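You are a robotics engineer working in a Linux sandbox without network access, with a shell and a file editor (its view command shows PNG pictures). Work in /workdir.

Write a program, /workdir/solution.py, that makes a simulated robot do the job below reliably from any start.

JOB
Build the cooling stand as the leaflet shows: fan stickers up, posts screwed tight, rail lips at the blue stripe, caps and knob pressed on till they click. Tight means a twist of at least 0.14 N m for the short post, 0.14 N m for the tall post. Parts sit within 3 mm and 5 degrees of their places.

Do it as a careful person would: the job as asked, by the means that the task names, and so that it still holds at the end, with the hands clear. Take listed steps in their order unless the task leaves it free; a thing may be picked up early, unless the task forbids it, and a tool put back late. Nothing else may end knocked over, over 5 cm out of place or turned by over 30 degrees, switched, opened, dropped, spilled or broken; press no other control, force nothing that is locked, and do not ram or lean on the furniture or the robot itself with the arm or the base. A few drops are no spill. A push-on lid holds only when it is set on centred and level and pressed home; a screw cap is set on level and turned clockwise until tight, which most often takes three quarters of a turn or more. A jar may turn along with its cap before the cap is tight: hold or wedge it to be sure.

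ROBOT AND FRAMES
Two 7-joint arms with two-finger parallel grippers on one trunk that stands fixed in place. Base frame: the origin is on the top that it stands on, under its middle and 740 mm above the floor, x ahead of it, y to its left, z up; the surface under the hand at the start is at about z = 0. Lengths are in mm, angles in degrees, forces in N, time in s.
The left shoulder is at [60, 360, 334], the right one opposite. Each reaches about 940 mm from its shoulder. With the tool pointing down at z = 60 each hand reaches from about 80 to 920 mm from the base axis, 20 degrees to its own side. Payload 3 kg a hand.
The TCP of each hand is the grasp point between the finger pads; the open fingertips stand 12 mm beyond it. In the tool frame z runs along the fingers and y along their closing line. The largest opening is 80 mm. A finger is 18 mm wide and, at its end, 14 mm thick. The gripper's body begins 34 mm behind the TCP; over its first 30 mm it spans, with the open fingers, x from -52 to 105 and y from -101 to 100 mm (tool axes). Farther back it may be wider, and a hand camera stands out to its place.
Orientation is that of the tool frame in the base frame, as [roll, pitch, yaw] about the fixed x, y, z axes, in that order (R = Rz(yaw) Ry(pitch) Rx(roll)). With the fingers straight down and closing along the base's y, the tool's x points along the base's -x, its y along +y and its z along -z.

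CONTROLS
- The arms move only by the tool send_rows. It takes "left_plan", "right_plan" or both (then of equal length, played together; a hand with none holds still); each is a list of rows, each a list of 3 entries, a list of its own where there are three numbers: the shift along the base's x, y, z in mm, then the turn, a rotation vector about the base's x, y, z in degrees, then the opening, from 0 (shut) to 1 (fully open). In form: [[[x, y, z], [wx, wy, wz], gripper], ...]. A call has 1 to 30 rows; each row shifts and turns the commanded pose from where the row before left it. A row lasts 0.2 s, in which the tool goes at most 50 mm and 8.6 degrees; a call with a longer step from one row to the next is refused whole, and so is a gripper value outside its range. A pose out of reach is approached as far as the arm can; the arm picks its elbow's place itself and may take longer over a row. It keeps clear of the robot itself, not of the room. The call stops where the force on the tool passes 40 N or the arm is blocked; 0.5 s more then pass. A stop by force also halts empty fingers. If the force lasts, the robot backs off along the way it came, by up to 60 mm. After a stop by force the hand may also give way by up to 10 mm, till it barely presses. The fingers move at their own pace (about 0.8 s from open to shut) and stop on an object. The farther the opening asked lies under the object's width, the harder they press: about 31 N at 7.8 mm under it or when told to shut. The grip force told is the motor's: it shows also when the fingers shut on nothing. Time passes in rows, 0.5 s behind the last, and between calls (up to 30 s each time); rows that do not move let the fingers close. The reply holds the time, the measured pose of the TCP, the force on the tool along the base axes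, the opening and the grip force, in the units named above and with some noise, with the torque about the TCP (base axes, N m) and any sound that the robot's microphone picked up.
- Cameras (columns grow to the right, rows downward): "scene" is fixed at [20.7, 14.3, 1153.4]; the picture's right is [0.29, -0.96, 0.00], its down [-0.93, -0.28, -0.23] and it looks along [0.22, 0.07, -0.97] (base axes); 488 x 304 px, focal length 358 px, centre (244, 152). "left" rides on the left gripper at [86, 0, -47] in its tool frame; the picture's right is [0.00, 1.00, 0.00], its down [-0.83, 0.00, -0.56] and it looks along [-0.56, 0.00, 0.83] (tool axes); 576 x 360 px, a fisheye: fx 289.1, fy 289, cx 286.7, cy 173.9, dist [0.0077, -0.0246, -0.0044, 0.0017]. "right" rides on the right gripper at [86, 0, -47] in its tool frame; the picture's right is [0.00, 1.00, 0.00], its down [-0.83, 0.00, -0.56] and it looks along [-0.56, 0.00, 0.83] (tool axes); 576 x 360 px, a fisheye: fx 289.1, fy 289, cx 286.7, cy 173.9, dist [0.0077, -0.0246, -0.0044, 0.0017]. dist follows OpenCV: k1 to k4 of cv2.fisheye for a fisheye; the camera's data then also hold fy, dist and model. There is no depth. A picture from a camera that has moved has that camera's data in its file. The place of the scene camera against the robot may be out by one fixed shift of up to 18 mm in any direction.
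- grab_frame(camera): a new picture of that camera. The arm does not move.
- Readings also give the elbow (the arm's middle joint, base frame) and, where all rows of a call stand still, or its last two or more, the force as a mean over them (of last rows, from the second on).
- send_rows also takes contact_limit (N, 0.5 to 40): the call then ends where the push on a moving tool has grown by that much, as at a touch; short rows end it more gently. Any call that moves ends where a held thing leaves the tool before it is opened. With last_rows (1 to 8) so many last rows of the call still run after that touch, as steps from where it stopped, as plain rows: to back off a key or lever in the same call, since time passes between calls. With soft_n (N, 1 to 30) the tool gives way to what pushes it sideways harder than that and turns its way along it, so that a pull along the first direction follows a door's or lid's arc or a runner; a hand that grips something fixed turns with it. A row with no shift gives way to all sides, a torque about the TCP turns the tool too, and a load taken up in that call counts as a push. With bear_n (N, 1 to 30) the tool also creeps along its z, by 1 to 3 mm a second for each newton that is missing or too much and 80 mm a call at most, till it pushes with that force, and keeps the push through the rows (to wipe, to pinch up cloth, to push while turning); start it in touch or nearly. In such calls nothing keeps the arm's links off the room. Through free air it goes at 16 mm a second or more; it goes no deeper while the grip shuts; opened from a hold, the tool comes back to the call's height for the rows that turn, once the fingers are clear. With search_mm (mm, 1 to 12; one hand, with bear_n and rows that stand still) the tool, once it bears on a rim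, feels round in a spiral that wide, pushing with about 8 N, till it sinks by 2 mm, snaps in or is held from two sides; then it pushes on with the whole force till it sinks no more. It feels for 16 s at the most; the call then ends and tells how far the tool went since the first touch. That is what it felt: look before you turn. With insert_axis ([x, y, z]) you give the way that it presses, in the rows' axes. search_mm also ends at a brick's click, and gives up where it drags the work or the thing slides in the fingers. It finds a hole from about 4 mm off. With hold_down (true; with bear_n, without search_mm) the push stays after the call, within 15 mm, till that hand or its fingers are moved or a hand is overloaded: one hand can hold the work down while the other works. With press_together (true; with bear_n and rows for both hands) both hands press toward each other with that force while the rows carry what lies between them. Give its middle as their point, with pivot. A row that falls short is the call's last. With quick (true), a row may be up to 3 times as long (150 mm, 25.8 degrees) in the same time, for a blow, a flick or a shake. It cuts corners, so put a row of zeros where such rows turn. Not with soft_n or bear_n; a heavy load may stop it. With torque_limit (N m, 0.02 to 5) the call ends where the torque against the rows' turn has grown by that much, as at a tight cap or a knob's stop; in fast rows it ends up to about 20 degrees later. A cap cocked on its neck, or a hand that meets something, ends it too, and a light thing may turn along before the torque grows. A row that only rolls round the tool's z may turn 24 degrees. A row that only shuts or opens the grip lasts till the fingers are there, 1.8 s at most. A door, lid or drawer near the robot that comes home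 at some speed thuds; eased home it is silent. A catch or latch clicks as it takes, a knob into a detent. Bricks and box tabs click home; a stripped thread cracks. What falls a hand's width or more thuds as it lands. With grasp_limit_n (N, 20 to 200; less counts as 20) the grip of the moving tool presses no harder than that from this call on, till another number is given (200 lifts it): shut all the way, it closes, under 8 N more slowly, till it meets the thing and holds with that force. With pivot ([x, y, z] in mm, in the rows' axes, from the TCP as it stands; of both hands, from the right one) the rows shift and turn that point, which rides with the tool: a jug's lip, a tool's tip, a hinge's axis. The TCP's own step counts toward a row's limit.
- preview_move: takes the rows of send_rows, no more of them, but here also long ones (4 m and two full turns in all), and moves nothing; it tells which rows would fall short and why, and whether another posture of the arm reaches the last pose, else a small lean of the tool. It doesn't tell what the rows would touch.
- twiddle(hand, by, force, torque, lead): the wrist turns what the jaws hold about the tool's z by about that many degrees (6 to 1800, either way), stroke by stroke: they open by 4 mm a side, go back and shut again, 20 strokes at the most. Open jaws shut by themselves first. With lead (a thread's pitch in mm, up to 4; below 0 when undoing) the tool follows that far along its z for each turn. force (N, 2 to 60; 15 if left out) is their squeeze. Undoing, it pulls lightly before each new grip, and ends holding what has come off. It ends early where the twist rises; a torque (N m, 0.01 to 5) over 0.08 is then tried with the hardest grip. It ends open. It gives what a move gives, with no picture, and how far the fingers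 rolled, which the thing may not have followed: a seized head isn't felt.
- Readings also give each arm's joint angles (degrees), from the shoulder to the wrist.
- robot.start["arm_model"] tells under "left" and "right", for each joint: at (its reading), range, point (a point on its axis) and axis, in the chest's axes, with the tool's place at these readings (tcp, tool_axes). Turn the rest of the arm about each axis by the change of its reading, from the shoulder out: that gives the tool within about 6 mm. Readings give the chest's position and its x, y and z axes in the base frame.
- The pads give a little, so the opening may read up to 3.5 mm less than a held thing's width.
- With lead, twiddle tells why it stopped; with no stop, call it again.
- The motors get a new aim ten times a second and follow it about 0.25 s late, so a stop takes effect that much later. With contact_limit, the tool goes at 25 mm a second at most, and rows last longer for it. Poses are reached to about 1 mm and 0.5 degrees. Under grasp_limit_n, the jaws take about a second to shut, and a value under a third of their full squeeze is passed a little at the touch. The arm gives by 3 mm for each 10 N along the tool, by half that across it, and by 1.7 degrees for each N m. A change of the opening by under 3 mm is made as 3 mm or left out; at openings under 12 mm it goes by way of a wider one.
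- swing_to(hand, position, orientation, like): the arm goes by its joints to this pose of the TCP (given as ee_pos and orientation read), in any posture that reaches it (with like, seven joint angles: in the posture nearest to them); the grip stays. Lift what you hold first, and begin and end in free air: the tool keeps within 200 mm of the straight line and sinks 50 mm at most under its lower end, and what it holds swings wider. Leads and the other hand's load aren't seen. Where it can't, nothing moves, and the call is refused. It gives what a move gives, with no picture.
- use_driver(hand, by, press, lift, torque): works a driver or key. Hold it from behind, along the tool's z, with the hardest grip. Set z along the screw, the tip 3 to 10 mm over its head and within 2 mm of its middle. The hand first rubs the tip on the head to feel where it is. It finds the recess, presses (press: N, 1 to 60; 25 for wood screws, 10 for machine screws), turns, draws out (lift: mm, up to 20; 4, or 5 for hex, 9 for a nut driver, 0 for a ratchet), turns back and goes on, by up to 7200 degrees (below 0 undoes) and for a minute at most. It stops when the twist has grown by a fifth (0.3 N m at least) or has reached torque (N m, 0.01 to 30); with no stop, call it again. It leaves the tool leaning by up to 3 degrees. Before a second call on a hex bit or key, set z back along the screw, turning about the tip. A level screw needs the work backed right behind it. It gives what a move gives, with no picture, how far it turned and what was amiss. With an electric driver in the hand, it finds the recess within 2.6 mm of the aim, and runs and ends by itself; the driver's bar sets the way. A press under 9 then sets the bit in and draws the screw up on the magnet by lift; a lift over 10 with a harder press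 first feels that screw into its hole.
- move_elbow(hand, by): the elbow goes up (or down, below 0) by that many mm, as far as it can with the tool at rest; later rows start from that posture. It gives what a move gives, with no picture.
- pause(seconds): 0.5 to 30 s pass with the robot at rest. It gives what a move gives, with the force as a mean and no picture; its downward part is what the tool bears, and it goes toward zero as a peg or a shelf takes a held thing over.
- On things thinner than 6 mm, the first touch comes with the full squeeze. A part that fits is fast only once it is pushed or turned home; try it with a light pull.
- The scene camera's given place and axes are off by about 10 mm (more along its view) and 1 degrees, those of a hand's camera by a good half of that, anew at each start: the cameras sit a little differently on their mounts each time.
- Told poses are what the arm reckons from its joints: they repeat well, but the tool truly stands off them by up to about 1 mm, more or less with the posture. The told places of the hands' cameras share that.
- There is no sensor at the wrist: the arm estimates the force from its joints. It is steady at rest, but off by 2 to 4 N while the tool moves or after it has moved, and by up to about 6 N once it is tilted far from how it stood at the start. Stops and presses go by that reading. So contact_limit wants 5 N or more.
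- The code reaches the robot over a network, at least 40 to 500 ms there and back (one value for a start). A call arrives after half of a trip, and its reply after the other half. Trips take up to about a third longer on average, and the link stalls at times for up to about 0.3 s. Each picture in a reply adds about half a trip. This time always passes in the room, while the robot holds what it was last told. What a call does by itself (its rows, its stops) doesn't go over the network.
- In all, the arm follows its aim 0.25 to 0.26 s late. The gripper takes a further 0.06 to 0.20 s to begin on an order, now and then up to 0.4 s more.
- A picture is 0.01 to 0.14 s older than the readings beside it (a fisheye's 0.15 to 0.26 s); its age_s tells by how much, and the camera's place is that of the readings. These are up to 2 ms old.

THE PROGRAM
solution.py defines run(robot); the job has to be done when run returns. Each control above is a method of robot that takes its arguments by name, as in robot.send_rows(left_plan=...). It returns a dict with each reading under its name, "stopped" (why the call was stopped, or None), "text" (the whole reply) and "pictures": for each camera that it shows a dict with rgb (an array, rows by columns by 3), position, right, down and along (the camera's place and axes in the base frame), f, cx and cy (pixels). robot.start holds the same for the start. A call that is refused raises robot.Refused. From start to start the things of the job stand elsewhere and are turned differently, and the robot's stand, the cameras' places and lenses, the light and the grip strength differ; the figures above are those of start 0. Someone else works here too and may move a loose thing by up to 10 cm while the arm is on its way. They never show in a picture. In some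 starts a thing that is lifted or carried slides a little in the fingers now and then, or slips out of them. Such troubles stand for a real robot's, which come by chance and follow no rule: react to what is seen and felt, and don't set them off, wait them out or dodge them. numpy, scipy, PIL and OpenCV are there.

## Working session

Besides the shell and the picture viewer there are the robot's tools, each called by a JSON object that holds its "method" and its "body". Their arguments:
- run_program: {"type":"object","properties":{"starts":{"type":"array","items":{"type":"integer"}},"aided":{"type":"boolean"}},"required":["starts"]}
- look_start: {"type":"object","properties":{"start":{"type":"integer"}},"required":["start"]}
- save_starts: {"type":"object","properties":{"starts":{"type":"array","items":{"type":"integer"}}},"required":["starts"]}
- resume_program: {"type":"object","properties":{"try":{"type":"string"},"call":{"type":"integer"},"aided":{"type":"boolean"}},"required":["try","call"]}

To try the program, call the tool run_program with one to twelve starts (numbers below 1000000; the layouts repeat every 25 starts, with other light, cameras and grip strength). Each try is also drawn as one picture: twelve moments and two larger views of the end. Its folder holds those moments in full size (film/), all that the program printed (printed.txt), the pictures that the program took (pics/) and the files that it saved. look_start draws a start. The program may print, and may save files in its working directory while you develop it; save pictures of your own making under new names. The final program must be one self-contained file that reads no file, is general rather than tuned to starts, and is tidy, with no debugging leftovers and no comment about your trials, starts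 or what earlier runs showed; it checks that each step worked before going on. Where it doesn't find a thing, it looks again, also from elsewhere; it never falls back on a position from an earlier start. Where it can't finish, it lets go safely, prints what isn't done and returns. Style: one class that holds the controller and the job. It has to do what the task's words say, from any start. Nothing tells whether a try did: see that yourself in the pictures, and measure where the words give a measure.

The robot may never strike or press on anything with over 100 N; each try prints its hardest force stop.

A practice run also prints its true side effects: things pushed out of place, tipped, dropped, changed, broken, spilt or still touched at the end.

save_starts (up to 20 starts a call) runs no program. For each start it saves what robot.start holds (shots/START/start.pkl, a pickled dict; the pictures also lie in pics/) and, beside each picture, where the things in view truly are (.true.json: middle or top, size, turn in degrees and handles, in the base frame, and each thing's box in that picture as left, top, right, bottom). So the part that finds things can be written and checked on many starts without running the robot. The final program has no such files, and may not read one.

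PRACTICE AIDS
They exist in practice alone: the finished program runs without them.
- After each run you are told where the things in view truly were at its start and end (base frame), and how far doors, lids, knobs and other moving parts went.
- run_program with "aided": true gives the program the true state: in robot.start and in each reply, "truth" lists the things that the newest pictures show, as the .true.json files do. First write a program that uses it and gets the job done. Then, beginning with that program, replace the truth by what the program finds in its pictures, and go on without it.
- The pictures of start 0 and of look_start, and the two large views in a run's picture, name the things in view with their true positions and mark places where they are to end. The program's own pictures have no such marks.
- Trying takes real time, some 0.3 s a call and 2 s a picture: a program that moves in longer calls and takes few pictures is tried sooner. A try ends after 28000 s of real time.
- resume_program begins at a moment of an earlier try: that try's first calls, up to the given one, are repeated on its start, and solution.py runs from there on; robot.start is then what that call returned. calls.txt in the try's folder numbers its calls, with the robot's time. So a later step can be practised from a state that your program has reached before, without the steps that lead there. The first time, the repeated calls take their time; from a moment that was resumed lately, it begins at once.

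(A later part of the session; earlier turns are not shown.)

View /workdir/m.png

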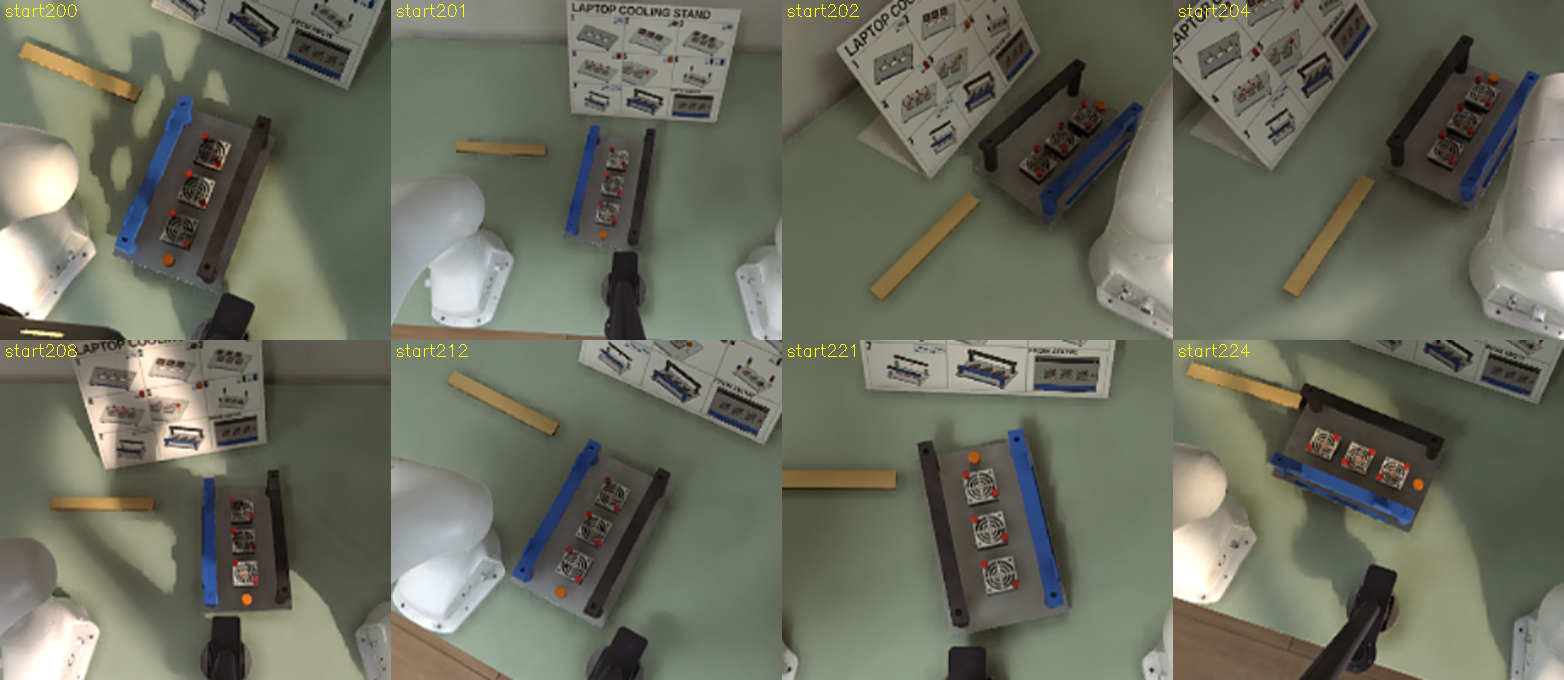

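{"method": "run_program", "body": {"starts": [305,306,309,310,313,314,316,317]}}

```text
start 305: the program ran to its end; ended at 2268 s after 1220 calls; force stops 0; side effects: none; picture: runs/037_start305/film.png
truly, at the start (base frame, mm): cooler plate middle [289.0, 66.0, 27.0], turned -172.0 degrees; small fan middle [223.0, 235.0, 8.0], turned -168.0 degrees; fan guard middle [356.0, 254.0, 16.0], turned -95.0 degrees; small fan middle [218.0, 383.0, 8.0], turned -32.0 degrees; fan guard middle [363.0, 374.0, 16.0], turned -91.0 degrees; fan guard middle [360.0, 439.0, 16.0], turned -90.0 degrees; lipped rail middle [432.0, 354.0, 14.0], turned -94.0 degrees; plain rail middle [475.0, -344.0, 7.0], turned -88.0 degrees; pin cap middle [238.0, -144.0, 7.0], turned 166.0 degrees; pin cap middle [264.0, -195.0, 7.0], turned -160.0 degrees; pin cap middle [307.0, -253.0, 7.0], turned -150.0 degrees; pin cap middle [252.0, -366.0, 7.0], turned -45.0 degrees; short post middle [420.0, -133.0, 13.0], turned 138.0 degrees; short post middle [378.0, -203.0, 13.0], turned -87.0 degrees; tall post middle [307.0, -343.0, 38.0], turned -124.0 degrees; tall post middle [410.0, -314.0, 13.0], turned -75.0 degrees
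truly, at the end (base frame, mm): cooler plate middle [293.0, 69.0, 27.0], turned -172.0 degrees; small fan middle [367.0, 80.0, 32.0], turned -171.0 degrees; fan guard middle [368.0, 80.0, 43.0], turned -81.0 degrees; small fan middle [293.0, 69.0, 32.0], turned 99.0 degrees; fan guard middle [294.0, 69.0, 43.0], turned -81.0 degrees; small fan middle [219.0, 58.0, 32.0], turned -81.0 degrees; fan guard middle [220.0, 58.0, 43.0], turned 99.0 degrees; lipped rail middle [283.0, 140.0, 80.0], turned -171.0 degrees; plain rail middle [303.0, -2.0, 97.0], turned 9.0 degrees; pin cap middle [384.0, 103.0, 54.0], turned -155.0 degrees; pin cap middle [350.0, 57.0, 54.0], turned -54.0 degrees; pin cap middle [310.0, 91.0, 54.0], turned -137.0 degrees; pin cap middle [276.0, 46.0, 54.0], turned -141.0 degrees; pin cap middle [202.0, 35.0, 54.0], turned -93.0 degrees; pin cap middle [236.0, 80.0, 54.0], turned -7.0 degrees; short post middle [409.0, 159.0, 50.0], turned -166.0 degrees
the short post bears a twist of 0.21 N m after 4.0 turns
the short post seems to lie the other way round
the short post bears a twist of 0.23 N m after 3.8 turns
the tall post bears a twist of 0.21 N m after 3.8 turns
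the tall post bears a twist of 0.29 N m after 3.9 turns
The stand is built.

start 306: the program ran to its end; ended at 2473 s after 1399 calls; force stops 0; side effects: none; picture: runs/037_start306/film.png
truly, at the start (base frame, mm): cooler plate middle [278.0, 45.0, 27.0], turned -91.0 degrees; small fan middle [177.0, 258.0, 8.0], turned 102.0 degrees; fan guard middle [367.0, 264.0, 16.0], turned -89.0 degrees; small fan middle [184.0, 339.0, 8.0], turned -2.0 degrees; fan guard middle [358.0, 357.0, 16.0], turned -96.0 degrees; small fan middle [293.0, 514.0, 8.0], turned 153.0 degrees; fan guard middle [360.0, 440.0, 16.0], turned -90.0 degrees; lipped rail middle [501.0, 373.0, 14.0], turned 123.0 degrees; plain rail middle [486.0, -260.0, 7.0], turned -91.0 degrees; pin cap middle [266.0, -155.0, 7.0], turned -40.0 degrees; pin cap middle [337.0, -239.0, 7.0], turned -27.0 degrees; pin cap middle [344.0, -153.0, 7.0], turned -63.0 degrees; pin cap middle [285.0, -355.0, 7.0], turned -137.0 degrees; short post middle [444.0, -207.0, 13.0], turned -91.0 degrees; short post middle [413.0, -267.0, 13.0], turned 173.0 degrees; tall post middle [357.0, -347.0, 13.0], turned 146.0 degrees
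truly, at the end (base frame, mm): cooler plate middle [278.0, 45.0, 27.0], turned -92.0 degrees; small fan middle [278.0, 45.0, 32.0], turned 87.0 degrees; fan guard middle [281.0, 120.0, 43.0], turned -92.0 degrees; small fan middle [276.0, -30.0, 32.0], turned 88.0 degrees; fan guard middle [278.0, 45.0, 43.0], turned -92.0 degrees; small fan middle [281.0, 120.0, 32.0], turned 178.0 degrees; fan guard middle [276.0, -30.0, 43.0], turned 178.0 degrees; lipped rail middle [207.0, 47.0, 80.0], turned -92.0 degrees; plain rail middle [350.0, 42.0, 97.0], turned -92.0 degrees; pin cap middle [261.0, 141.0, 54.0], turned -130.0 degrees; pin cap middle [298.0, 24.0, 54.0], turned -14.0 degrees; pin cap middle [259.0, 66.0, 54.0], turned 65.0 degrees; pin cap middle [300.0, 99.0, 54.0], turned -35.0 degrees; pin cap middle [257.0, -9.0, 54.0], turned -109.0 degrees; pin cap middle [296.0, -51.0, 54.0], turned -134.0 degrees; short post middle [210.0, 175.0, 50.0], turned -155.0 degrees
something is in the way of setting the short post down
something is in the way of setting the short post down
the short post bears a twist of 0.23 N m after 3.8 turns
the short post bears a twist of 0.41 N m after 3.9 turns
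the tall post is no longer where it was
the tall post bears a twist of 0.25 N m after 4.0 turns
the tall post slipped out of the right hand
the tall post bears a twist of 0.33 N m after 3.9 turns
the plain rail slipped out of the right hand
The stand is built.

start 309: the program ran to its end; ended at 2083 s after 1052 calls; force stops 0; side effects: none; picture: runs/037_start309/film.png
truly, at the start (base frame, mm): cooler plate middle [272.0, 38.0, 27.0], turned 7.0 degrees; small fan middle [218.0, 193.0, 8.0], turned -86.0 degrees; fan guard middle [360.0, 270.0, 16.0], turned -90.0 degrees; small fan middle [283.0, 276.0, 8.0], turned -125.0 degrees; fan guard middle [361.0, 367.0, 16.0], turned -91.0 degrees; small fan middle [286.0, 417.0, 8.0], turned 68.0 degrees; fan guard middle [360.0, 440.0, 16.0], turned -90.0 degrees; lipped rail middle [422.0, 381.0, 14.0], turned -93.0 degrees; plain rail middle [556.0, -230.0, 7.0], turned -170.0 degrees; pin cap middle [343.0, -130.0, 7.0], turned -3.0 degrees; pin cap middle [379.0, -180.0, 7.0], turned 107.0 degrees; pin cap middle [307.0, -223.0, 7.0], turned 88.0 degrees; pin cap middle [304.0, -297.0, 7.0], turned 2.0 degrees; pin cap middle [267.0, -258.0, 7.0], turned 89.0 degrees; short post middle [231.0, -112.0, 26.0], turned -108.0 degrees; short post middle [362.0, -254.0, 13.0], turned -123.0 degrees
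truly, at the end (base frame, mm): cooler plate middle [272.0, 39.0, 27.0], turned 6.0 degrees; small fan middle [198.0, 31.0, 32.0], turned -84.0 degrees; fan guard middle [198.0, 31.0, 43.0], turned -84.0 degrees; small fan middle [273.0, 40.0, 32.0], turned -174.0 degrees; fan guard middle [272.0, 39.0, 43.0], turned -84.0 degrees; small fan middle [347.0, 48.0, 32.0], turned -174.0 degrees; fan guard middle [347.0, 48.0, 43.0], turned -173.0 degrees; lipped rail middle [281.0, -32.0, 80.0], turned 6.0 degrees; plain rail middle [264.0, 112.0, 97.0], turned -174.0 degrees; pin cap middle [180.0, 9.0, 54.0], turned -12.0 degrees; pin cap middle [216.0, 53.0, 54.0], turned 159.0 degrees; pin cap middle [255.0, 17.0, 54.0], turned 94.0 degrees; pin cap middle [365.0, 70.0, 54.0], turned 91.0 degrees; pin cap middle [329.0, 25.0, 54.0], turned 26.0 degrees; pin cap middle [290.0, 61.0, 54.0], turned 110.0 degrees; short post middle [153.0, -47.0, 50.0], turned -115.0 degrees
the short post bears a twist of 0.25 N m after 3.9 turns
the short post bears a twist of 0.29 N m after 3.9 turns
the tall post bears a twist of 0.24 N m after 3.9 turns
the tall post bears a twist of 0.24 N m after 3.8 turns
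The stand is built.

start 310: the program ran to its end; ended at 2747 s after 1451 calls; force stops 0; side effects: none; picture: runs/037_start310/film.png
truly, at the start (base frame, mm): cooler plate middle [258.0, 48.0, 27.0], turned -3.0 degrees; small fan middle [192.0, 219.0, 8.0], turned 66.0 degrees; fan guard middle [358.0, 258.0, 16.0], turned -97.0 degrees; small fan middle [191.0, 346.0, 8.0], turned 172.0 degrees; fan guard middle [360.0, 338.0, 16.0], turned -92.0 degrees; small fan middle [268.0, 486.0, 8.0], turned 143.0 degrees; fan guard middle [355.0, 426.0, 16.0], turned -91.0 degrees; lipped rail middle [448.0, 355.0, 14.0], turned -82.0 degrees; plain rail middle [400.0, -266.0, 7.0], turned -89.0 degrees; pin cap middle [311.0, -179.0, 7.0], turned -41.0 degrees; pin cap middle [323.0, -141.0, 7.0], turned 90.0 degrees; pin cap middle [302.0, -351.0, 7.0], turned -132.0 degrees; short post middle [272.0, -124.0, 26.0], turned -113.0 degrees; short post middle [308.0, -306.0, 26.0], turned -104.0 degrees; tall post middle [232.0, -368.0, 13.0], turned 176.0 degrees; tall post middle [393.0, -479.0, 13.0], turned 176.0 degrees
truly, at the end (base frame, mm): cooler plate middle [256.0, 49.0, 27.0], turned -4.0 degrees; small fan middle [181.0, 55.0, 32.0], turned 86.0 degrees; fan guard middle [181.0, 55.0, 43.0], turned -94.0 degrees; small fan middle [330.0, 43.0, 32.0], turned 175.0 degrees; fan guard middle [255.0, 49.0, 43.0], turned -94.0 degrees; small fan middle [256.0, 48.0, 32.0], turned 176.0 degrees; fan guard middle [330.0, 43.0, 43.0], turned -94.0 degrees; lipped rail middle [251.0, -22.0, 80.0], turned -4.0 degrees; plain rail middle [262.0, 120.0, 97.0], turned -4.0 degrees; pin cap middle [202.0, 73.0, 54.0], turned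 80.0 degrees; pin cap middle [160.0, 36.0, 54.0], turned -151.0 degrees; pin cap middle [277.0, 67.0, 54.0], turned -30.0 degrees; pin cap middle [234.0, 30.0, 54.0], turned 85.0 degrees; pin cap middle [352.0, 61.0, 54.0], turned 138.0 degrees; pin cap middle [309.0, 25.0, 54.0], turned -107.0 degrees; short post middle [378.0, -33.0, 50.0], turned 36.0 degrees
the short post seems to lie the other way round
the short post slipped out of the left hand
the short post bears a twist of 0.24 N m after 3.8 turns
the short post slipped out of the left hand
the short post bears a twist of 0.27 N m after 3.9 turns
the tall post bears a twist of 0.20 N m after 3.8 turns
the tall post bears a twist of 0.24 N m after 3.8 turns
the plain rail slipped out of the right hand
the plain rail slipped out of the right hand
The stand is built.

start 313: the program ran to its end; ended at 2340 s after 1264 calls; force stops 1, the hardest at 40 N; side effects: none; picture: runs/037_start313/film.png
truly, at the start (base frame, mm): cooler plate middle [303.0, 49.0, 27.0], turned -91.0 degrees; small fan middle [249.0, 273.0, 8.0], turned -82.0 degrees; fan guard middle [360.0, 267.0, 16.0], turned -92.0 degrees; small fan middle [254.0, 366.0, 8.0], turned -96.0 degrees; fan guard middle [358.0, 370.0, 16.0], turned -89.0 degrees; small fan middle [241.0, 485.0, 8.0], turned -71.0 degrees; fan guard middle [360.0, 440.0, 16.0], turned -90.0 degrees; lipped rail middle [454.0, 378.0, 14.0], turned -89.0 degrees; plain rail middle [575.0, -243.0, 7.0], turned -67.0 degrees; pin cap middle [352.0, -178.0, 7.0], turned -154.0 degrees; short post middle [208.0, -176.0, 26.0], turned -82.0 degrees; short post middle [449.0, -255.0, 13.0], turned 62.0 degrees; tall post middle [395.0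, -359.0, 13.0], turned 101.0 degrees; tall post middle [313.0, -423.0, 13.0], turned -74.0 degrees; leaflet middle [615.0, 126.0, 133.0], turned -90.0 degrees
truly, at the end (base frame, mm): cooler plate middle [301.0, 48.0, 27.0], turned -90.0 degrees; small fan middle [301.0, -27.0, 32.0], turned 180.0 degrees; fan guard middle [301.0, 123.0, 43.0], turned -90.0 degrees; small fan middle [302.0, 123.0, 32.0], turned -90.0 degrees; fan guard middle [301.0, 48.0, 43.0], turned -91.0 degrees; small fan middle [301.0, 48.0, 32.0], turned 0.0 degrees; fan guard middle [301.0, -27.0, 43.0], turned 180.0 degrees; lipped rail middle [230.0, 48.0, 80.0], turned -90.0 degrees; plain rail middle [374.0, 48.0, 97.0], turned -90.0 degrees; pin cap middle [321.0, 103.0, 54.0], turned -154.0 degrees; pin cap middle [281.0, 68.0, 54.0], turned -101.0 degrees; pin cap middle [282.0, 143.0, 54.0], turned 28.0 degrees; pin cap middle [321.0, 28.0, 54.0], turned -140.0 degrees; pin cap middle [320.0, -47.0, 54.0], turned -172.0 degrees; pin cap middle [281.0, -7.0, 54.0], turned -52.0 degrees; short post middle [230.0, 176.0, 50.0], turned -176.0 degrees
the fan is no longer where it was
the short post bears a twist of 0.26 N m after 3.8 turns
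the short post bears a twist of 0.24 N m after 3.9 turns
the tall post bears a twist of 0.20 N m after 4.0 turns
the tall post slipped out of the right hand
the tall post bears a twist of 0.34 N m after 3.9 turns
The stand is built.

start 314: the program ran to its end; ended at 2202 s after 1232 calls; force stops 1, the hardest at 40 N; side effects: none; picture: runs/037_start314/film.png
truly, at the start (base frame, mm): cooler plate middle [299.0, 180.0, 27.0], turned 91.0 degrees; small fan middle [259.0, 408.0, 8.0], turned -59.0 degrees; fan guard middle [360.0, 370.0, 16.0], turned -90.0 degrees; small fan middle [156.0, 462.0, 8.0], turned 2.0 degrees; fan guard middle [360.0, 460.0, 16.0], turned -85.0 degrees; small fan middle [145.0, 605.0, 8.0], turned -156.0 degrees; fan guard middle [360.0, 540.0, 16.0], turned -90.0 degrees; lipped rail middle [460.0, 490.0, 14.0], turned 72.0 degrees; plain rail middle [490.0, -199.0, 7.0], turned -79.0 degrees; pin cap middle [277.0, -83.0, 7.0], turned 98.0 degrees; pin cap middle [312.0, -100.0, 7.0], turned -64.0 degrees; pin cap middle [287.0, -340.0, 7.0], turned -133.0 degrees; short post middle [381.0, -128.0, 13.0], turned 106.0 degrees; short post middle [339.0, -207.0, 13.0], turned -151.0 degrees; tall post middle [456.0, -287.0, 13.0], turned 149.0 degrees; tall post middle [372.0, -301.0, 13.0], turned 98.0 degrees
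truly, at the end (base frame, mm): cooler plate middle [298.0, 181.0, 27.0], turned 91.0 degrees; small fan middle [300.0, 106.0, 32.0], turned 1.0 degrees; fan guard middle [296.0, 256.0, 43.0], turned -179.0 degrees; small fan middle [296.0, 255.0, 32.0], turned -89.0 degrees; fan guard middle [300.0, 106.0, 43.0], turned -89.0 degrees; small fan middle [298.0, 181.0, 32.0], turned 90.0 degrees; fan guard middle [298.0, 181.0, 43.0], turned -179.0 degrees; lipped rail middle [371.0, 183.0, 80.0], turned 91.0 degrees; plain rail middle [226.0, 179.0, 97.0], turned -89.0 degrees; pin cap middle [320.0, 86.0, 54.0], turned 114.0 degrees; pin cap middle [279.0, 126.0, 54.0], turned -50.0 degrees; pin cap middle [277.0, 201.0, 54.0], turned 163.0 degrees; pin cap middle [318.0, 161.0, 54.0], turned 130.0 degrees; pin cap middle [317.0, 236.0, 54.0], turned -119.0 degrees; pin cap middle [276.0, 276.0, 54.0], turned 153.0 degrees; short post middle [373.0, 55.0, 50.0], turned 45.0 degrees
the fan could not be reached round
the short post bears a twist of 0.29 N m after 4.0 turns
the short post bears a twist of 0.24 N m after 3.9 turns
the tall post bears a twist of 0.38 N m after 4.1 turns
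the tall post bears a twist of 0.28 N m after 3.8 turns
the plain rail slipped out of the right hand
The stand is built.

start 316: the program ran to its end; ended at 2240 s after 1149 calls; force stops 0; side effects: none; picture: runs/037_start316/film.png
truly, at the start (base frame, mm): cooler plate middle [195.0, -51.0, 27.0], turned -98.0 degrees; small fan middle [92.0, 205.0, 8.0], turned 171.0 degrees; fan guard middle [360.0, 159.0, 16.0], turned -84.0 degrees; small fan middle [264.0, 176.0, 8.0], turned 43.0 degrees; fan guard middle [360.0, 235.0, 16.0], turned -80.0 degrees; small fan middle [240.0, 352.0, 8.0], turned 9.0 degrees; fan guard middle [356.0, 306.0, 16.0], turned -86.0 degrees; lipped rail middle [573.0, 259.0, 14.0], turned 107.0 degrees; plain rail middle [460.0, -410.0, 7.0], turned -89.0 degrees; pin cap middle [267.0, -259.0, 7.0], turned 155.0 degrees; pin cap middle [302.0, -260.0, 7.0], turned 38.0 degrees; pin cap middle [384.0, -264.0, 7.0], turned -75.0 degrees; pin cap middle [413.0, -379.0, 7.0], turned 146.0 degrees; pin cap middle [208.0, -343.0, 7.0], turned 155.0 degrees; pin cap middle [252.0, -550.0, 7.0], turned -36.0 degrees; short post middle [416.0, -210.0, 26.0], turned -94.0 degrees
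truly, at the end (base frame, mm): cooler plate middle [198.0, -51.0, 27.0], turned -99.0 degrees; small fan middle [186.0, -125.0, 32.0], turned -9.0 degrees; fan guard middle [209.0, 22.0, 43.0], turned -99.0 degrees; small fan middle [209.0, 23.0, 32.0], turned 82.0 degrees; fan guard middle [197.0, -51.0, 43.0], turned -99.0 degrees; small fan middle [198.0, -52.0, 32.0], turned -9.0 degrees; fan guard middle [186.0, -126.0, 43.0], turned 171.0 degrees; lipped rail middle [126.0, -40.0, 80.0], turned -98.0 degrees; plain rail middle [258.0, -124.0, 83.0], turned -99.0 degrees; pin cap middle [192.0, 45.0, 54.0], turned 161.0 degrees; pin cap middle [226.0, 0.0, 54.0], turned 44.0 degrees; pin cap middle [181.0, -29.0, 54.0], turned -84.0 degrees; pin cap middle [215.0, -74.0, 54.0], turned -147.0 degrees; pin cap middle [203.0, -148.0, 54.0], turned 116.0 degrees; pin cap middle [170.0, -103.0, 54.0], turned 75.0 degrees; short post middle [107.0, -167.0, 50.0], turned 42.0 degrees
the guard slipped out of the right hand
the short post bears a twist of 0.27 N m after 3.9 turns
the short post bears a twist of 0.23 N m after 3.9 turns
the tall post bears a twist of 0.19 N m after 3.9 turns
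the tall post bears a twist of 0.27 N m after 3.9 turns
The stand is built.

start 317: the program ran to its end; ended at 2211 s after 1226 calls; force stops 1, the hardest at 40 N; side effects: none; picture: runs/037_start317/film.png
truly, at the start (base frame, mm): cooler plate middle [237.0, 0.0, 27.0], turned 15.0 degrees; small fan middle [137.0, 203.0, 8.0], turned 3.0 degrees; fan guard middle [360.0, 170.0, 16.0], turned -90.0 degrees; small fan middle [213.0, 199.0, 8.0], turned -110.0 degrees; fan guard middle [363.0, 274.0, 16.0], turned -89.0 degrees; small fan middle [169.0, 293.0, 8.0], turned -31.0 degrees; fan guard middle [360.0, 340.0, 16.0], turned -90.0 degrees; lipped rail middle [436.0, 253.0, 14.0], turned -90.0 degrees; plain rail middle [568.0, -373.0, 7.0], turned 162.0 degrees; pin cap middle [331.0, -169.0, 7.0], turned -168.0 degrees; pin cap middle [171.0, -299.0, 7.0], turned 13.0 degrees; pin cap middle [381.0, -306.0, 7.0], turned 88.0 degrees; pin cap middle [335.0, -416.0, 7.0], turned -86.0 degrees; pin cap middle [339.0, -355.0, 7.0], turned -7.0 degrees; pin cap middle [190.0, -521.0, 7.0], turned -128.0 degrees; short post middle [273.0, -199.0, 13.0], turned 179.0 degrees
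truly, at the end (base frame, mm): cooler plate middle [236.0, 2.0, 27.0], turned 14.0 degrees; small fan middle [236.0, 1.0, 32.0], turned -76.0 degrees; fan guard middle [164.0, -17.0, 43.0], turned -166.0 degrees; small fan middle [164.0, -17.0, 32.0], turned -76.0 degrees; fan guard middle [236.0, 1.0, 43.0], turned -76.0 degrees; small fan middle [308.0, 20.0, 32.0], turned 14.0 degrees; fan guard middle [308.0, 20.0, 43.0], turned -76.0 degrees; lipped rail middle [253.0, -68.0, 80.0], turned 14.0 degrees; plain rail middle [218.0, 72.0, 97.0], turned -166.0 degrees; pin cap middle [148.0, -41.0, 54.0], turned -169.0 degrees; pin cap middle [323.0, 44.0, 54.0], turned -31.0 degrees; pin cap middle [177.0, 8.0, 54.0], turned 87.0 degrees; pin cap middle [250.0, 26.0, 54.0], turned -146.0 degrees; pin cap middle [221.0, -23.0, 54.0], turned -7.0 degrees; pin cap middle [294.0, -4.0, 54.0], turned -173.0 degrees; short post middle [377.0, -37.0, 50.0], turned 79.0 degrees
the fan is no longer where it was
the short post bears a twist of 0.29 N m after 3.9 turns
the short post bears a twist of 0.24 N m after 3.9 turns
the tall post bears a twist of 0.43 N m after 3.9 turns
the tall post seems to lie the other way round
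the tall post bears a twist of 0.20 N m after 4.0 turns
The stand is built.
```

```bash
cd /workdir && ls && ls runs | tail -20 && md5sum solution.py dev/final_v1.py && wc -l src/*.py && ls runs/037_start316 && cat runs/037_start316/printed.txt
```

```text
__pycache__
debug.log
dev
m.png
m0.png
m1.png
m2.png
pics
runs
shots
solution.py
src
start0
034_start70
034_start72
035_start47
035_start68
036_start200
036_start201
036_start202
036_start204
036_start208
036_start212
036_start221
036_start224
037_start305
037_start306
037_start309
037_start310
037_start313
037_start314
037_start316
037_start317
598228983147b50a599aabdd5eb7f0ff  solution.py
598228983147b50a599aabdd5eb7f0ff  dev/final_v1.py
   280 src/a_geometry.py
   327 src/b_parts.py
   262 src/c_pictures.py
   141 src/c_recognise.py
   325 src/d_motion.py
   227 src/e_seeing.py
   229 src/f_planning.py
   289 src/g_handling.py
    68 src/h_job.py
  2148 total
calls.txt
film
film.png
pics
printed.txt
solution.py
the guard slipped out of the right hand
the short post bears a twist of 0.27 N m after 3.9 turns
the short post bears a twist of 0.23 N m after 3.9 turns
the tall post bears a twist of 0.19 N m after 3.9 turns
the tall post bears a twist of 0.27 N m after 3.9 turns
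The stand is built.
```

```bash
cd /workdir && cat src/g_handling.py
```

```text
    # ------------------------------------------------------------------------------------------ handling parts

    def come_over(self, hand, tool, lift=HOVER, later=()):
        """Travels to the posture from which the hand comes straight down to a pose."""
        track = self.reach(hand, [backed(tool, lift), tool])[1]
        try:
            if track is None:
                raise RuntimeError(f'the {hand} hand does not reach its place')
            self.travel(hand, track, later)
            if not self.allows(hand, self.rows_to(hand, tool, 10)):
                raise RuntimeError(f'the {hand} hand cannot come down')
        except RuntimeError:
            self.shunned.append((hand, tool))
            raise
        self.free_air[hand], self.tare[hand] = self.pose(hand)[2, 3], self.weight(hand)

    def lift(self, hand):
        """Lifts the held part. If the plate comes along, the part is fast in a seat, and is set back."""
        part, tool, height = self.held[hand], self.pose(hand), self.free_air[hand]
        self.rise(hand)
        for seat in self.seats if height > tool[2, 3] + 20 and self.weight(hand) > self.tare[hand] + 5.5 else ():
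            if seat.kind == part.kind and norm((self.plate @ seat.pose - tool @ part.grasp)[:2, 3]) < 10:
                self.free_air[hand] = height
                self.lower(hand, tool, 2)
                self.occupy(seat, part, seat.pose)
                raise RuntimeError(f'the {part.kind} is fast on the plate')

    def reach_round(self, hand, tool):
        """Comes down to a pose with the fingers round a part. Tells whether nothing was in the way."""
        self.glide(hand, backed(tool, self.pose(hand)[2, 3] - tool[2, 3]))
        return self.lower(hand, backed(tool, 3), 4) < 2 and self.lower(hand, tool, 1.5) < 2

    def shut_on(self, hand, part, grip, slack=0.0):
        """Shuts the fingers on a part. With slack, it may turn between them till it is narrower by that much."""
        self.grip(hand, 0)
        if not -3 - slack < self.opening(hand) + 1 - span(part.model, grip) < 3:
            self.lose(part, 'is not between the fingers')

    def close_in(self, move, opening):
        """Comes over a loose part, looks where it lies, and comes down to it with the fingers at some opening."""
        hand, part, grip = move.hand, move.part, move.grip
        self.grip(hand, opening or 80)
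        self.come_over(hand, part.pose @ grip, later=move.track)
        self.shunned.append((hand, part.pose @ grip))
        view = self.look(hand)
        fit, reverse = (fit_pose([view], part.model, pose, planar(part.model, pose, 3), blockers=self.things([part]))
                        for pose in (part.pose, overturned(part.model, part.pose)))
        if fit.count > 12:
            if fit.score < 0.25 and fit.share < 0.45:
                self.lose(part, 'is no longer where it was', [FAR])
            if 'post' in part.kind and reverse.share > fit.share + 0.07:
                self.lose(part, 'seems to lie the other way round')
            part.pose = fit.pose
        if not opening:
            self.grip(hand, 0)
        if not self.reach_round(hand, part.pose @ grip):
            self.lose(part, 'could not be reached round')
        self.shunned.pop()

    def shove(self, move):
        """Pushes a part with the shut fingertips."""
        hand, part = move.hand, move.part
        self.close_in(move, 0)
        tool = self.pose(hand)
        for shift in (1.4 * move.push.lead, move.push.shift):
            self.lower(hand, nudged(tool, shift), 3)
        part.pose = nudged(part.pose, (self.pose(hand) - tool)[:3, 3] - move.push.lead)
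        self.forget(part)
        self.glide(hand, nudged(self.pose(hand), -move.push.shift / 12))
        self.rise(hand)

    def roll(self, move):
        """Takes a rail by its top and rolls it on its edge. Loosened, the fingers then nudge it over."""
        hand, rail = move.hand, move.part
        self.close_in(move, span(rail.model, move.grip) + 2 * FINGER_ROOM)
        self.shut_on(hand, rail, move.grip)
        edge = tipping_edge(rail.pose)
        rail.pose = altered(rail.pose, (0, 0, 0, 0, 0, 90), edge)
        self.forget(rail)
        self.send(hand, self.rows_round(hand, edge, ROLL), contact_limit=15)
        self.grip(hand, self.opening(hand) + 7)
        self.lower(hand, nudged(self.pose(hand), 9 * edge[:3, 0]), 2)
        self.rise(hand)

    def pick_up(self, move):
        hand, part, grip = move.hand, move.part, move.grip
        width = span(part.model, grip)
        self.close_in(move, width + 2 * FINGER_ROOM)
        self.shut_on(hand, part, grip, width - part.model.size[part.model.size < width + 1].max())
        part.grasp, part.width = inv(self.pose(hand)) @ part.pose, self.opening(hand)
        part.grasp[1, 3] = inv(grip)[1, 3]
        self.held[hand], part.move, part.failures = part, move, 0
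        self.lift(hand)

    def find_in_hand(self, hand, view):
        """Measures how the held part sits in the fingers, for it may have slid. Tells whether it was seen there."""
        part, fits = self.held[hand], []
        for slide in (0, 5, 10):
            pose = raised(view.tool @ part.grasp, -slide)
            pivot = nudged(view.tool, middle(part.model, pose) - view.tool[:3, 3])
            fits.append(fit_pose([view], part.model, pose, (2.5, 0.5, 2.5, 0.4, 3, 0.4), pivot))
            if fits[0].share > 0.75:
                break
        fit = max(fits, key=lambda fit: fit.share)
        if fit.share > 0.5:
            part.grasp = inv(view.tool) @ fit.pose
        return fit.share > 0.5

    def find_seat(self, seat, view, load=()):
        """Finds the plate afresh in a close picture, and gives its pose as it appears round the seat."""
        pivot = frame(carry(self.plate, (*seat.pose[:2, 3], PLATE_TOP)))
        others = [solid for part in self.parts if part.seated for solid in placed(part.model.solids, part.pose)]
        fit = fit_pose([view], MODELS['plate'], self.plate, (2, 2, 0.7, 0.05, 0.05, 0.6), pivot, others + list(load))
        if fit.share < 0.45:
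            self.surveyed = False
            raise RuntimeError('the plate is no longer where it was')
        self.place_plate(frame((*fit.pose[:2, 3], 0), heading(fit.pose[:, 0])))
        return fit.pose

    def let_go(self, hand):
        """Opens the fingers a little and draws the hand up."""
        self.held[hand] = None
        if not self.jaws[hand]:
            self.grip(hand, self.opening(hand) + 1 + 2 * FINGER_ROOM)
        self.rise(hand)

    def set_down(self, move):
        """Sets the held part down on the table. How it came to rest has to be seen afterwards."""
        hand, part = move.hand, move.part
        self.come_over(hand, release_pose(move.rest, move.grip) @ move.grip)
        seen = self.find_in_hand(hand, self.look(hand))
        tool = release_pose(move.rest, inv(part.grasp)) @ inv(part.grasp)
        self.glide(hand, raised(tool, self.pose(hand)[2, 3] - tool[2, 3]))
        above = self.lower(hand, raised(tool, 6), 4 if seen else 2) + 6
        if (above if above > 8 else self.lower(hand, raised(tool, -0.7), 1.2)) > (5 if seen else 25):
            self.taken_spots.append(move.rest[:2, 3])
            raise RuntimeError(f'something is in the way of setting the {part.kind} down')
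        part.pose = settled(part.model, move.rest)
        self.forget(part)
        self.let_go(hand)

    def rake(self, move):
        """Slides a part over the table with the held rail, and puts the rail back."""
        hand, rail, push = move.hand, move.part, move.push
        self.come_over(hand, push.pose @ move.grip)
        self.shunned.append((hand, push.pose @ move.grip))
        if not self.find_in_hand(hand, self.look(hand)):
            raise RuntimeError(f'the {rail.kind} is out of place in the fingers')
        tool = push.pose @ inv(rail.grasp)
        if not self.reach_round(hand, tool):
            raise RuntimeError(f'the {rail.kind} does not get behind the {push.part.kind}')
        self.lower(hand, nudged(tool, push.shift), 4)
        push.part.pose = nudged(push.part.pose, (self.pose(hand) - tool)[:3, 3] - push.lead)
        self.glide(hand, nudged(self.pose(hand), -push.shift / 12))
        self.rise(hand)
        self.set_down(move)
        self.forget(push.part)

    def thread_on(self, move):
        """Lowers the held part onto its pins, stud or pegs."""
        hand, part, seat = move.hand, move.part, move.seat
        self.come_over(hand, self.plate @ move.end @ move.grip, seat.lift)
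        view = self.look(hand)
        if not self.find_in_hand(hand, view):
            raise RuntimeError(f'the {part.kind} is out of place in the fingers')
        plate = self.find_seat(seat, view, placed(part.model.solids, view.tool @ part.grasp))
        home = plate @ move.end @ inv(part.grasp)
        self.glide(hand, raised(home, seat.lift))
        if self.lower(hand, raised(home, seat.depth + 2.5), 4) > 3:
            raise RuntimeError(f'the {part.kind} met something over its place')
        self.glide(hand, raised(home, seat.depth + 2), 3)
        self.clicked = False
        if self.lower(hand, raised(home, -1), 1.3) - 1 > seat.proud:
            free = self.send(hand, STILL * 10, bear_n=28 if seat.pressed else 10, search_mm=4, insert_axis=DOWN)
            caught = self.clicked or (seat.screwed and not free)
            below = raised(self.pose(hand), home[2, 3] - 1 - self.pose(hand)[2, 3])
            if not caught and self.lower(hand, below, 1.3) - 1 > seat.proud:
                raise RuntimeError(f'the {part.kind} would not go onto its place')
        self.occupy(seat, part, move.end)

    def occupy(self, seat, part, end):
        part.pose, part.seated, seat.part, seat.end = self.plate @ end, True, part, end
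        seat.done = not seat.pressed and not seat.screwed

    def check_seat(self, hand, seat, proud):
        """Looks whether the part sits in its seat, no higher than given."""
        view, part = self.look(hand), seat.part
        pose = self.find_seat(seat, view) @ inv(self.plate) @ part.pose
        fit = fit_pose([view], part.model, pose, (1, 1, 2, 0.5, 0.5, 0.5), blockers=self.things([part]))
        if fit.share < 0.35 or norm(fit.x[:2]) > 3 or fit.x[2] > proud:
            self.lose(part, 'is not in its place')

    def seat_part(self, move):
        """Puts the held part in its seat; presses a cap or the knob home, and starts a post on its thread."""
        hand, part, seat = move.hand, move.part, move.seat
        self.thread_on(move)
        if seat.pressed:
            seat.done = self.press(hand)
        if seat.screwed:
            axis = frame((self.pose(hand) @ part.grasp)[:3, 3])
            self.stroke(hand, axis, self.turning_room(hand, part, axis, -1, 60))
        self.let_go(hand)
        if not (seat.pressed and seat.done):
            self.check_seat(hand, seat, seat.proud + 1)

    def press(self, hand):
        """Presses straight down till a click is heard."""
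        for force in (24, 30):
            if not self.clicked:
                self.send(hand, STILL * 8, bear_n=force, insert_axis=DOWN)
        return self.clicked

    def press_home(self, seat):
        """Presses a cap or the knob with the shut fingertips, till it clicks or is felt to be home already."""
        print(f'the {seat.kind} was not heard to click and is pressed again')
        part, take = seat.part, self.seat_grip(seat.part, seat)
        grip = raised(take.grip, part.model.size[2] + 12 - take.grip[2, 3])
        self.grip(take.hand, 0)
        self.come_over(take.hand, self.plate @ seat.pose @ grip)
        tool = self.find_seat(seat, self.look(take.hand)) @ seat.pose @ grip
        self.clicked = False
        self.lower(take.hand, raised(tool, 14), 4)
        self.lower(take.hand, raised(tool, -2), 1.3)
        seat.done = self.press(take.hand) or abs(self.pose(take.hand)[2, 3] - tool[2, 3]) < 1
        self.rise(take.hand)
        if not seat.done:
            self.shunned.append((take.hand, tool))
            self.check_seat(take.hand, seat, seat.proud)

    def turning_room(self, hand, part, axis, side, most):
        """How far the hand can turn round a post's axis, in one direction."""
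        tool, joints, angle = self.pose(hand), self.joints(hand), 0
        shape = np.vstack([HAND_BODY, finger_points(part.model.size[0] + 2 * FINGER_ROOM)])
        while angle < most:
            pose = altered(tool, (0, 0, 0, 0, 0, side * (angle + 15)), axis)
            options = postures(hand, pose, self.limits)
            if not len(options):
                break
            nearest = options[norm(options - joints, axis=1).argmin()]
            gap = self.hand_gap(hand, carry(pose, shape[:, :3])[None], shape[:, 3], self.joints(OTHER[hand]), [part])
            if norm(nearest - joints) > 45 or gap[0] < 1 or self.strain(hand, nearest[None])[0] > 14:
                break
            joints, angle = nearest, angle + 15
        while angle and not self.allows(hand, self.rows_round(hand, axis, side * angle)):
            angle -= 15
        return angle

    def rows_round(self, hand, axis, angle, goal=None):
        """Rows that turn the hand round an axis, and that end at a goal if one is given."""
        poses = [altered(self.pose(hand), (0, 0, 0, 0, 0, part), axis)
                 for part in np.linspace(0, angle, int(np.ceil(abs(angle) / 7.5)) + 1)]
        poses += [] if goal is None else [goal]
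        return [difference(*pair) for pair in zip(poses, poses[1:])] + STILL

    def stroke(self, hand, axis, angle):
        """Turns the post in the fingers clockwise, opens them, and gives the twist that it bore at the end."""
        if not self.send(hand, self.rows_round(hand, axis, -angle), torque_limit=0.25):
            self.send(hand, self.rows_round(hand, axis, -4))
        loaded, self.held[hand] = self.now[hand + '_torque'][2], None
        self.grip(hand, self.opening(hand) + 1 + 2 * FINGER_ROOM)
        return loaded - self.now[hand + '_torque'][2]

    def screw_tight(self, seat):
        """Turns a post that stands on its stud, stroke by stroke, till several in a row have met the twist asked."""
        part, take = seat.part, self.seat_grip(seat.part, seat)
        hand, grip = take.hand, raised(take.grip, 2)
        self.grip(hand, part.model.size[0] + 2 * FINGER_ROOM)
        self.come_over(hand, self.plate @ seat.pose @ grip, seat.lift)
        axis = self.find_seat(seat, self.look(hand)) @ seat.pose
        if not self.reach_round(hand, axis @ grip):
            self.lose(part, 'could not be reached round')
        ahead = self.turning_room(hand, part, axis, -1, 120)
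        behind = self.turning_room(hand, part, axis, 1, 120 - ahead)
        if ahead + behind < 15:
            self.shunned.append((hand, axis @ grip))
            raise RuntimeError(f'there is no room to turn the {part.kind}')
        start, twists, turned = altered(axis, (0, 0, 0, 0, 0, behind)) @ grip, [0.0] * 8, 0
        while not seat.done and turned < 2400 and len(twists) < 150:
            back = difference(self.pose(hand), start)[1][2]
            self.send(hand, self.rows_round(hand, axis, back, start))
            self.shut_on(hand, part, grip)
            twists.append(self.stroke(hand, axis, ahead + behind))
            turned += back
            clearly_tight = min(twists[-3:]) > TIGHT and np.mean(twists[-3:]) > TIGHT + 0.04
            seat.done = clearly_tight or np.mean(twists[-8:]) > TIGHT
        print(f'the {part.kind} bears a twist of {np.mean(twists[-3:]):.2f} N m after {turned / 360:.1f} turns')
        self.let_go(hand)
        self.check_seat(hand, seat, 2)
```

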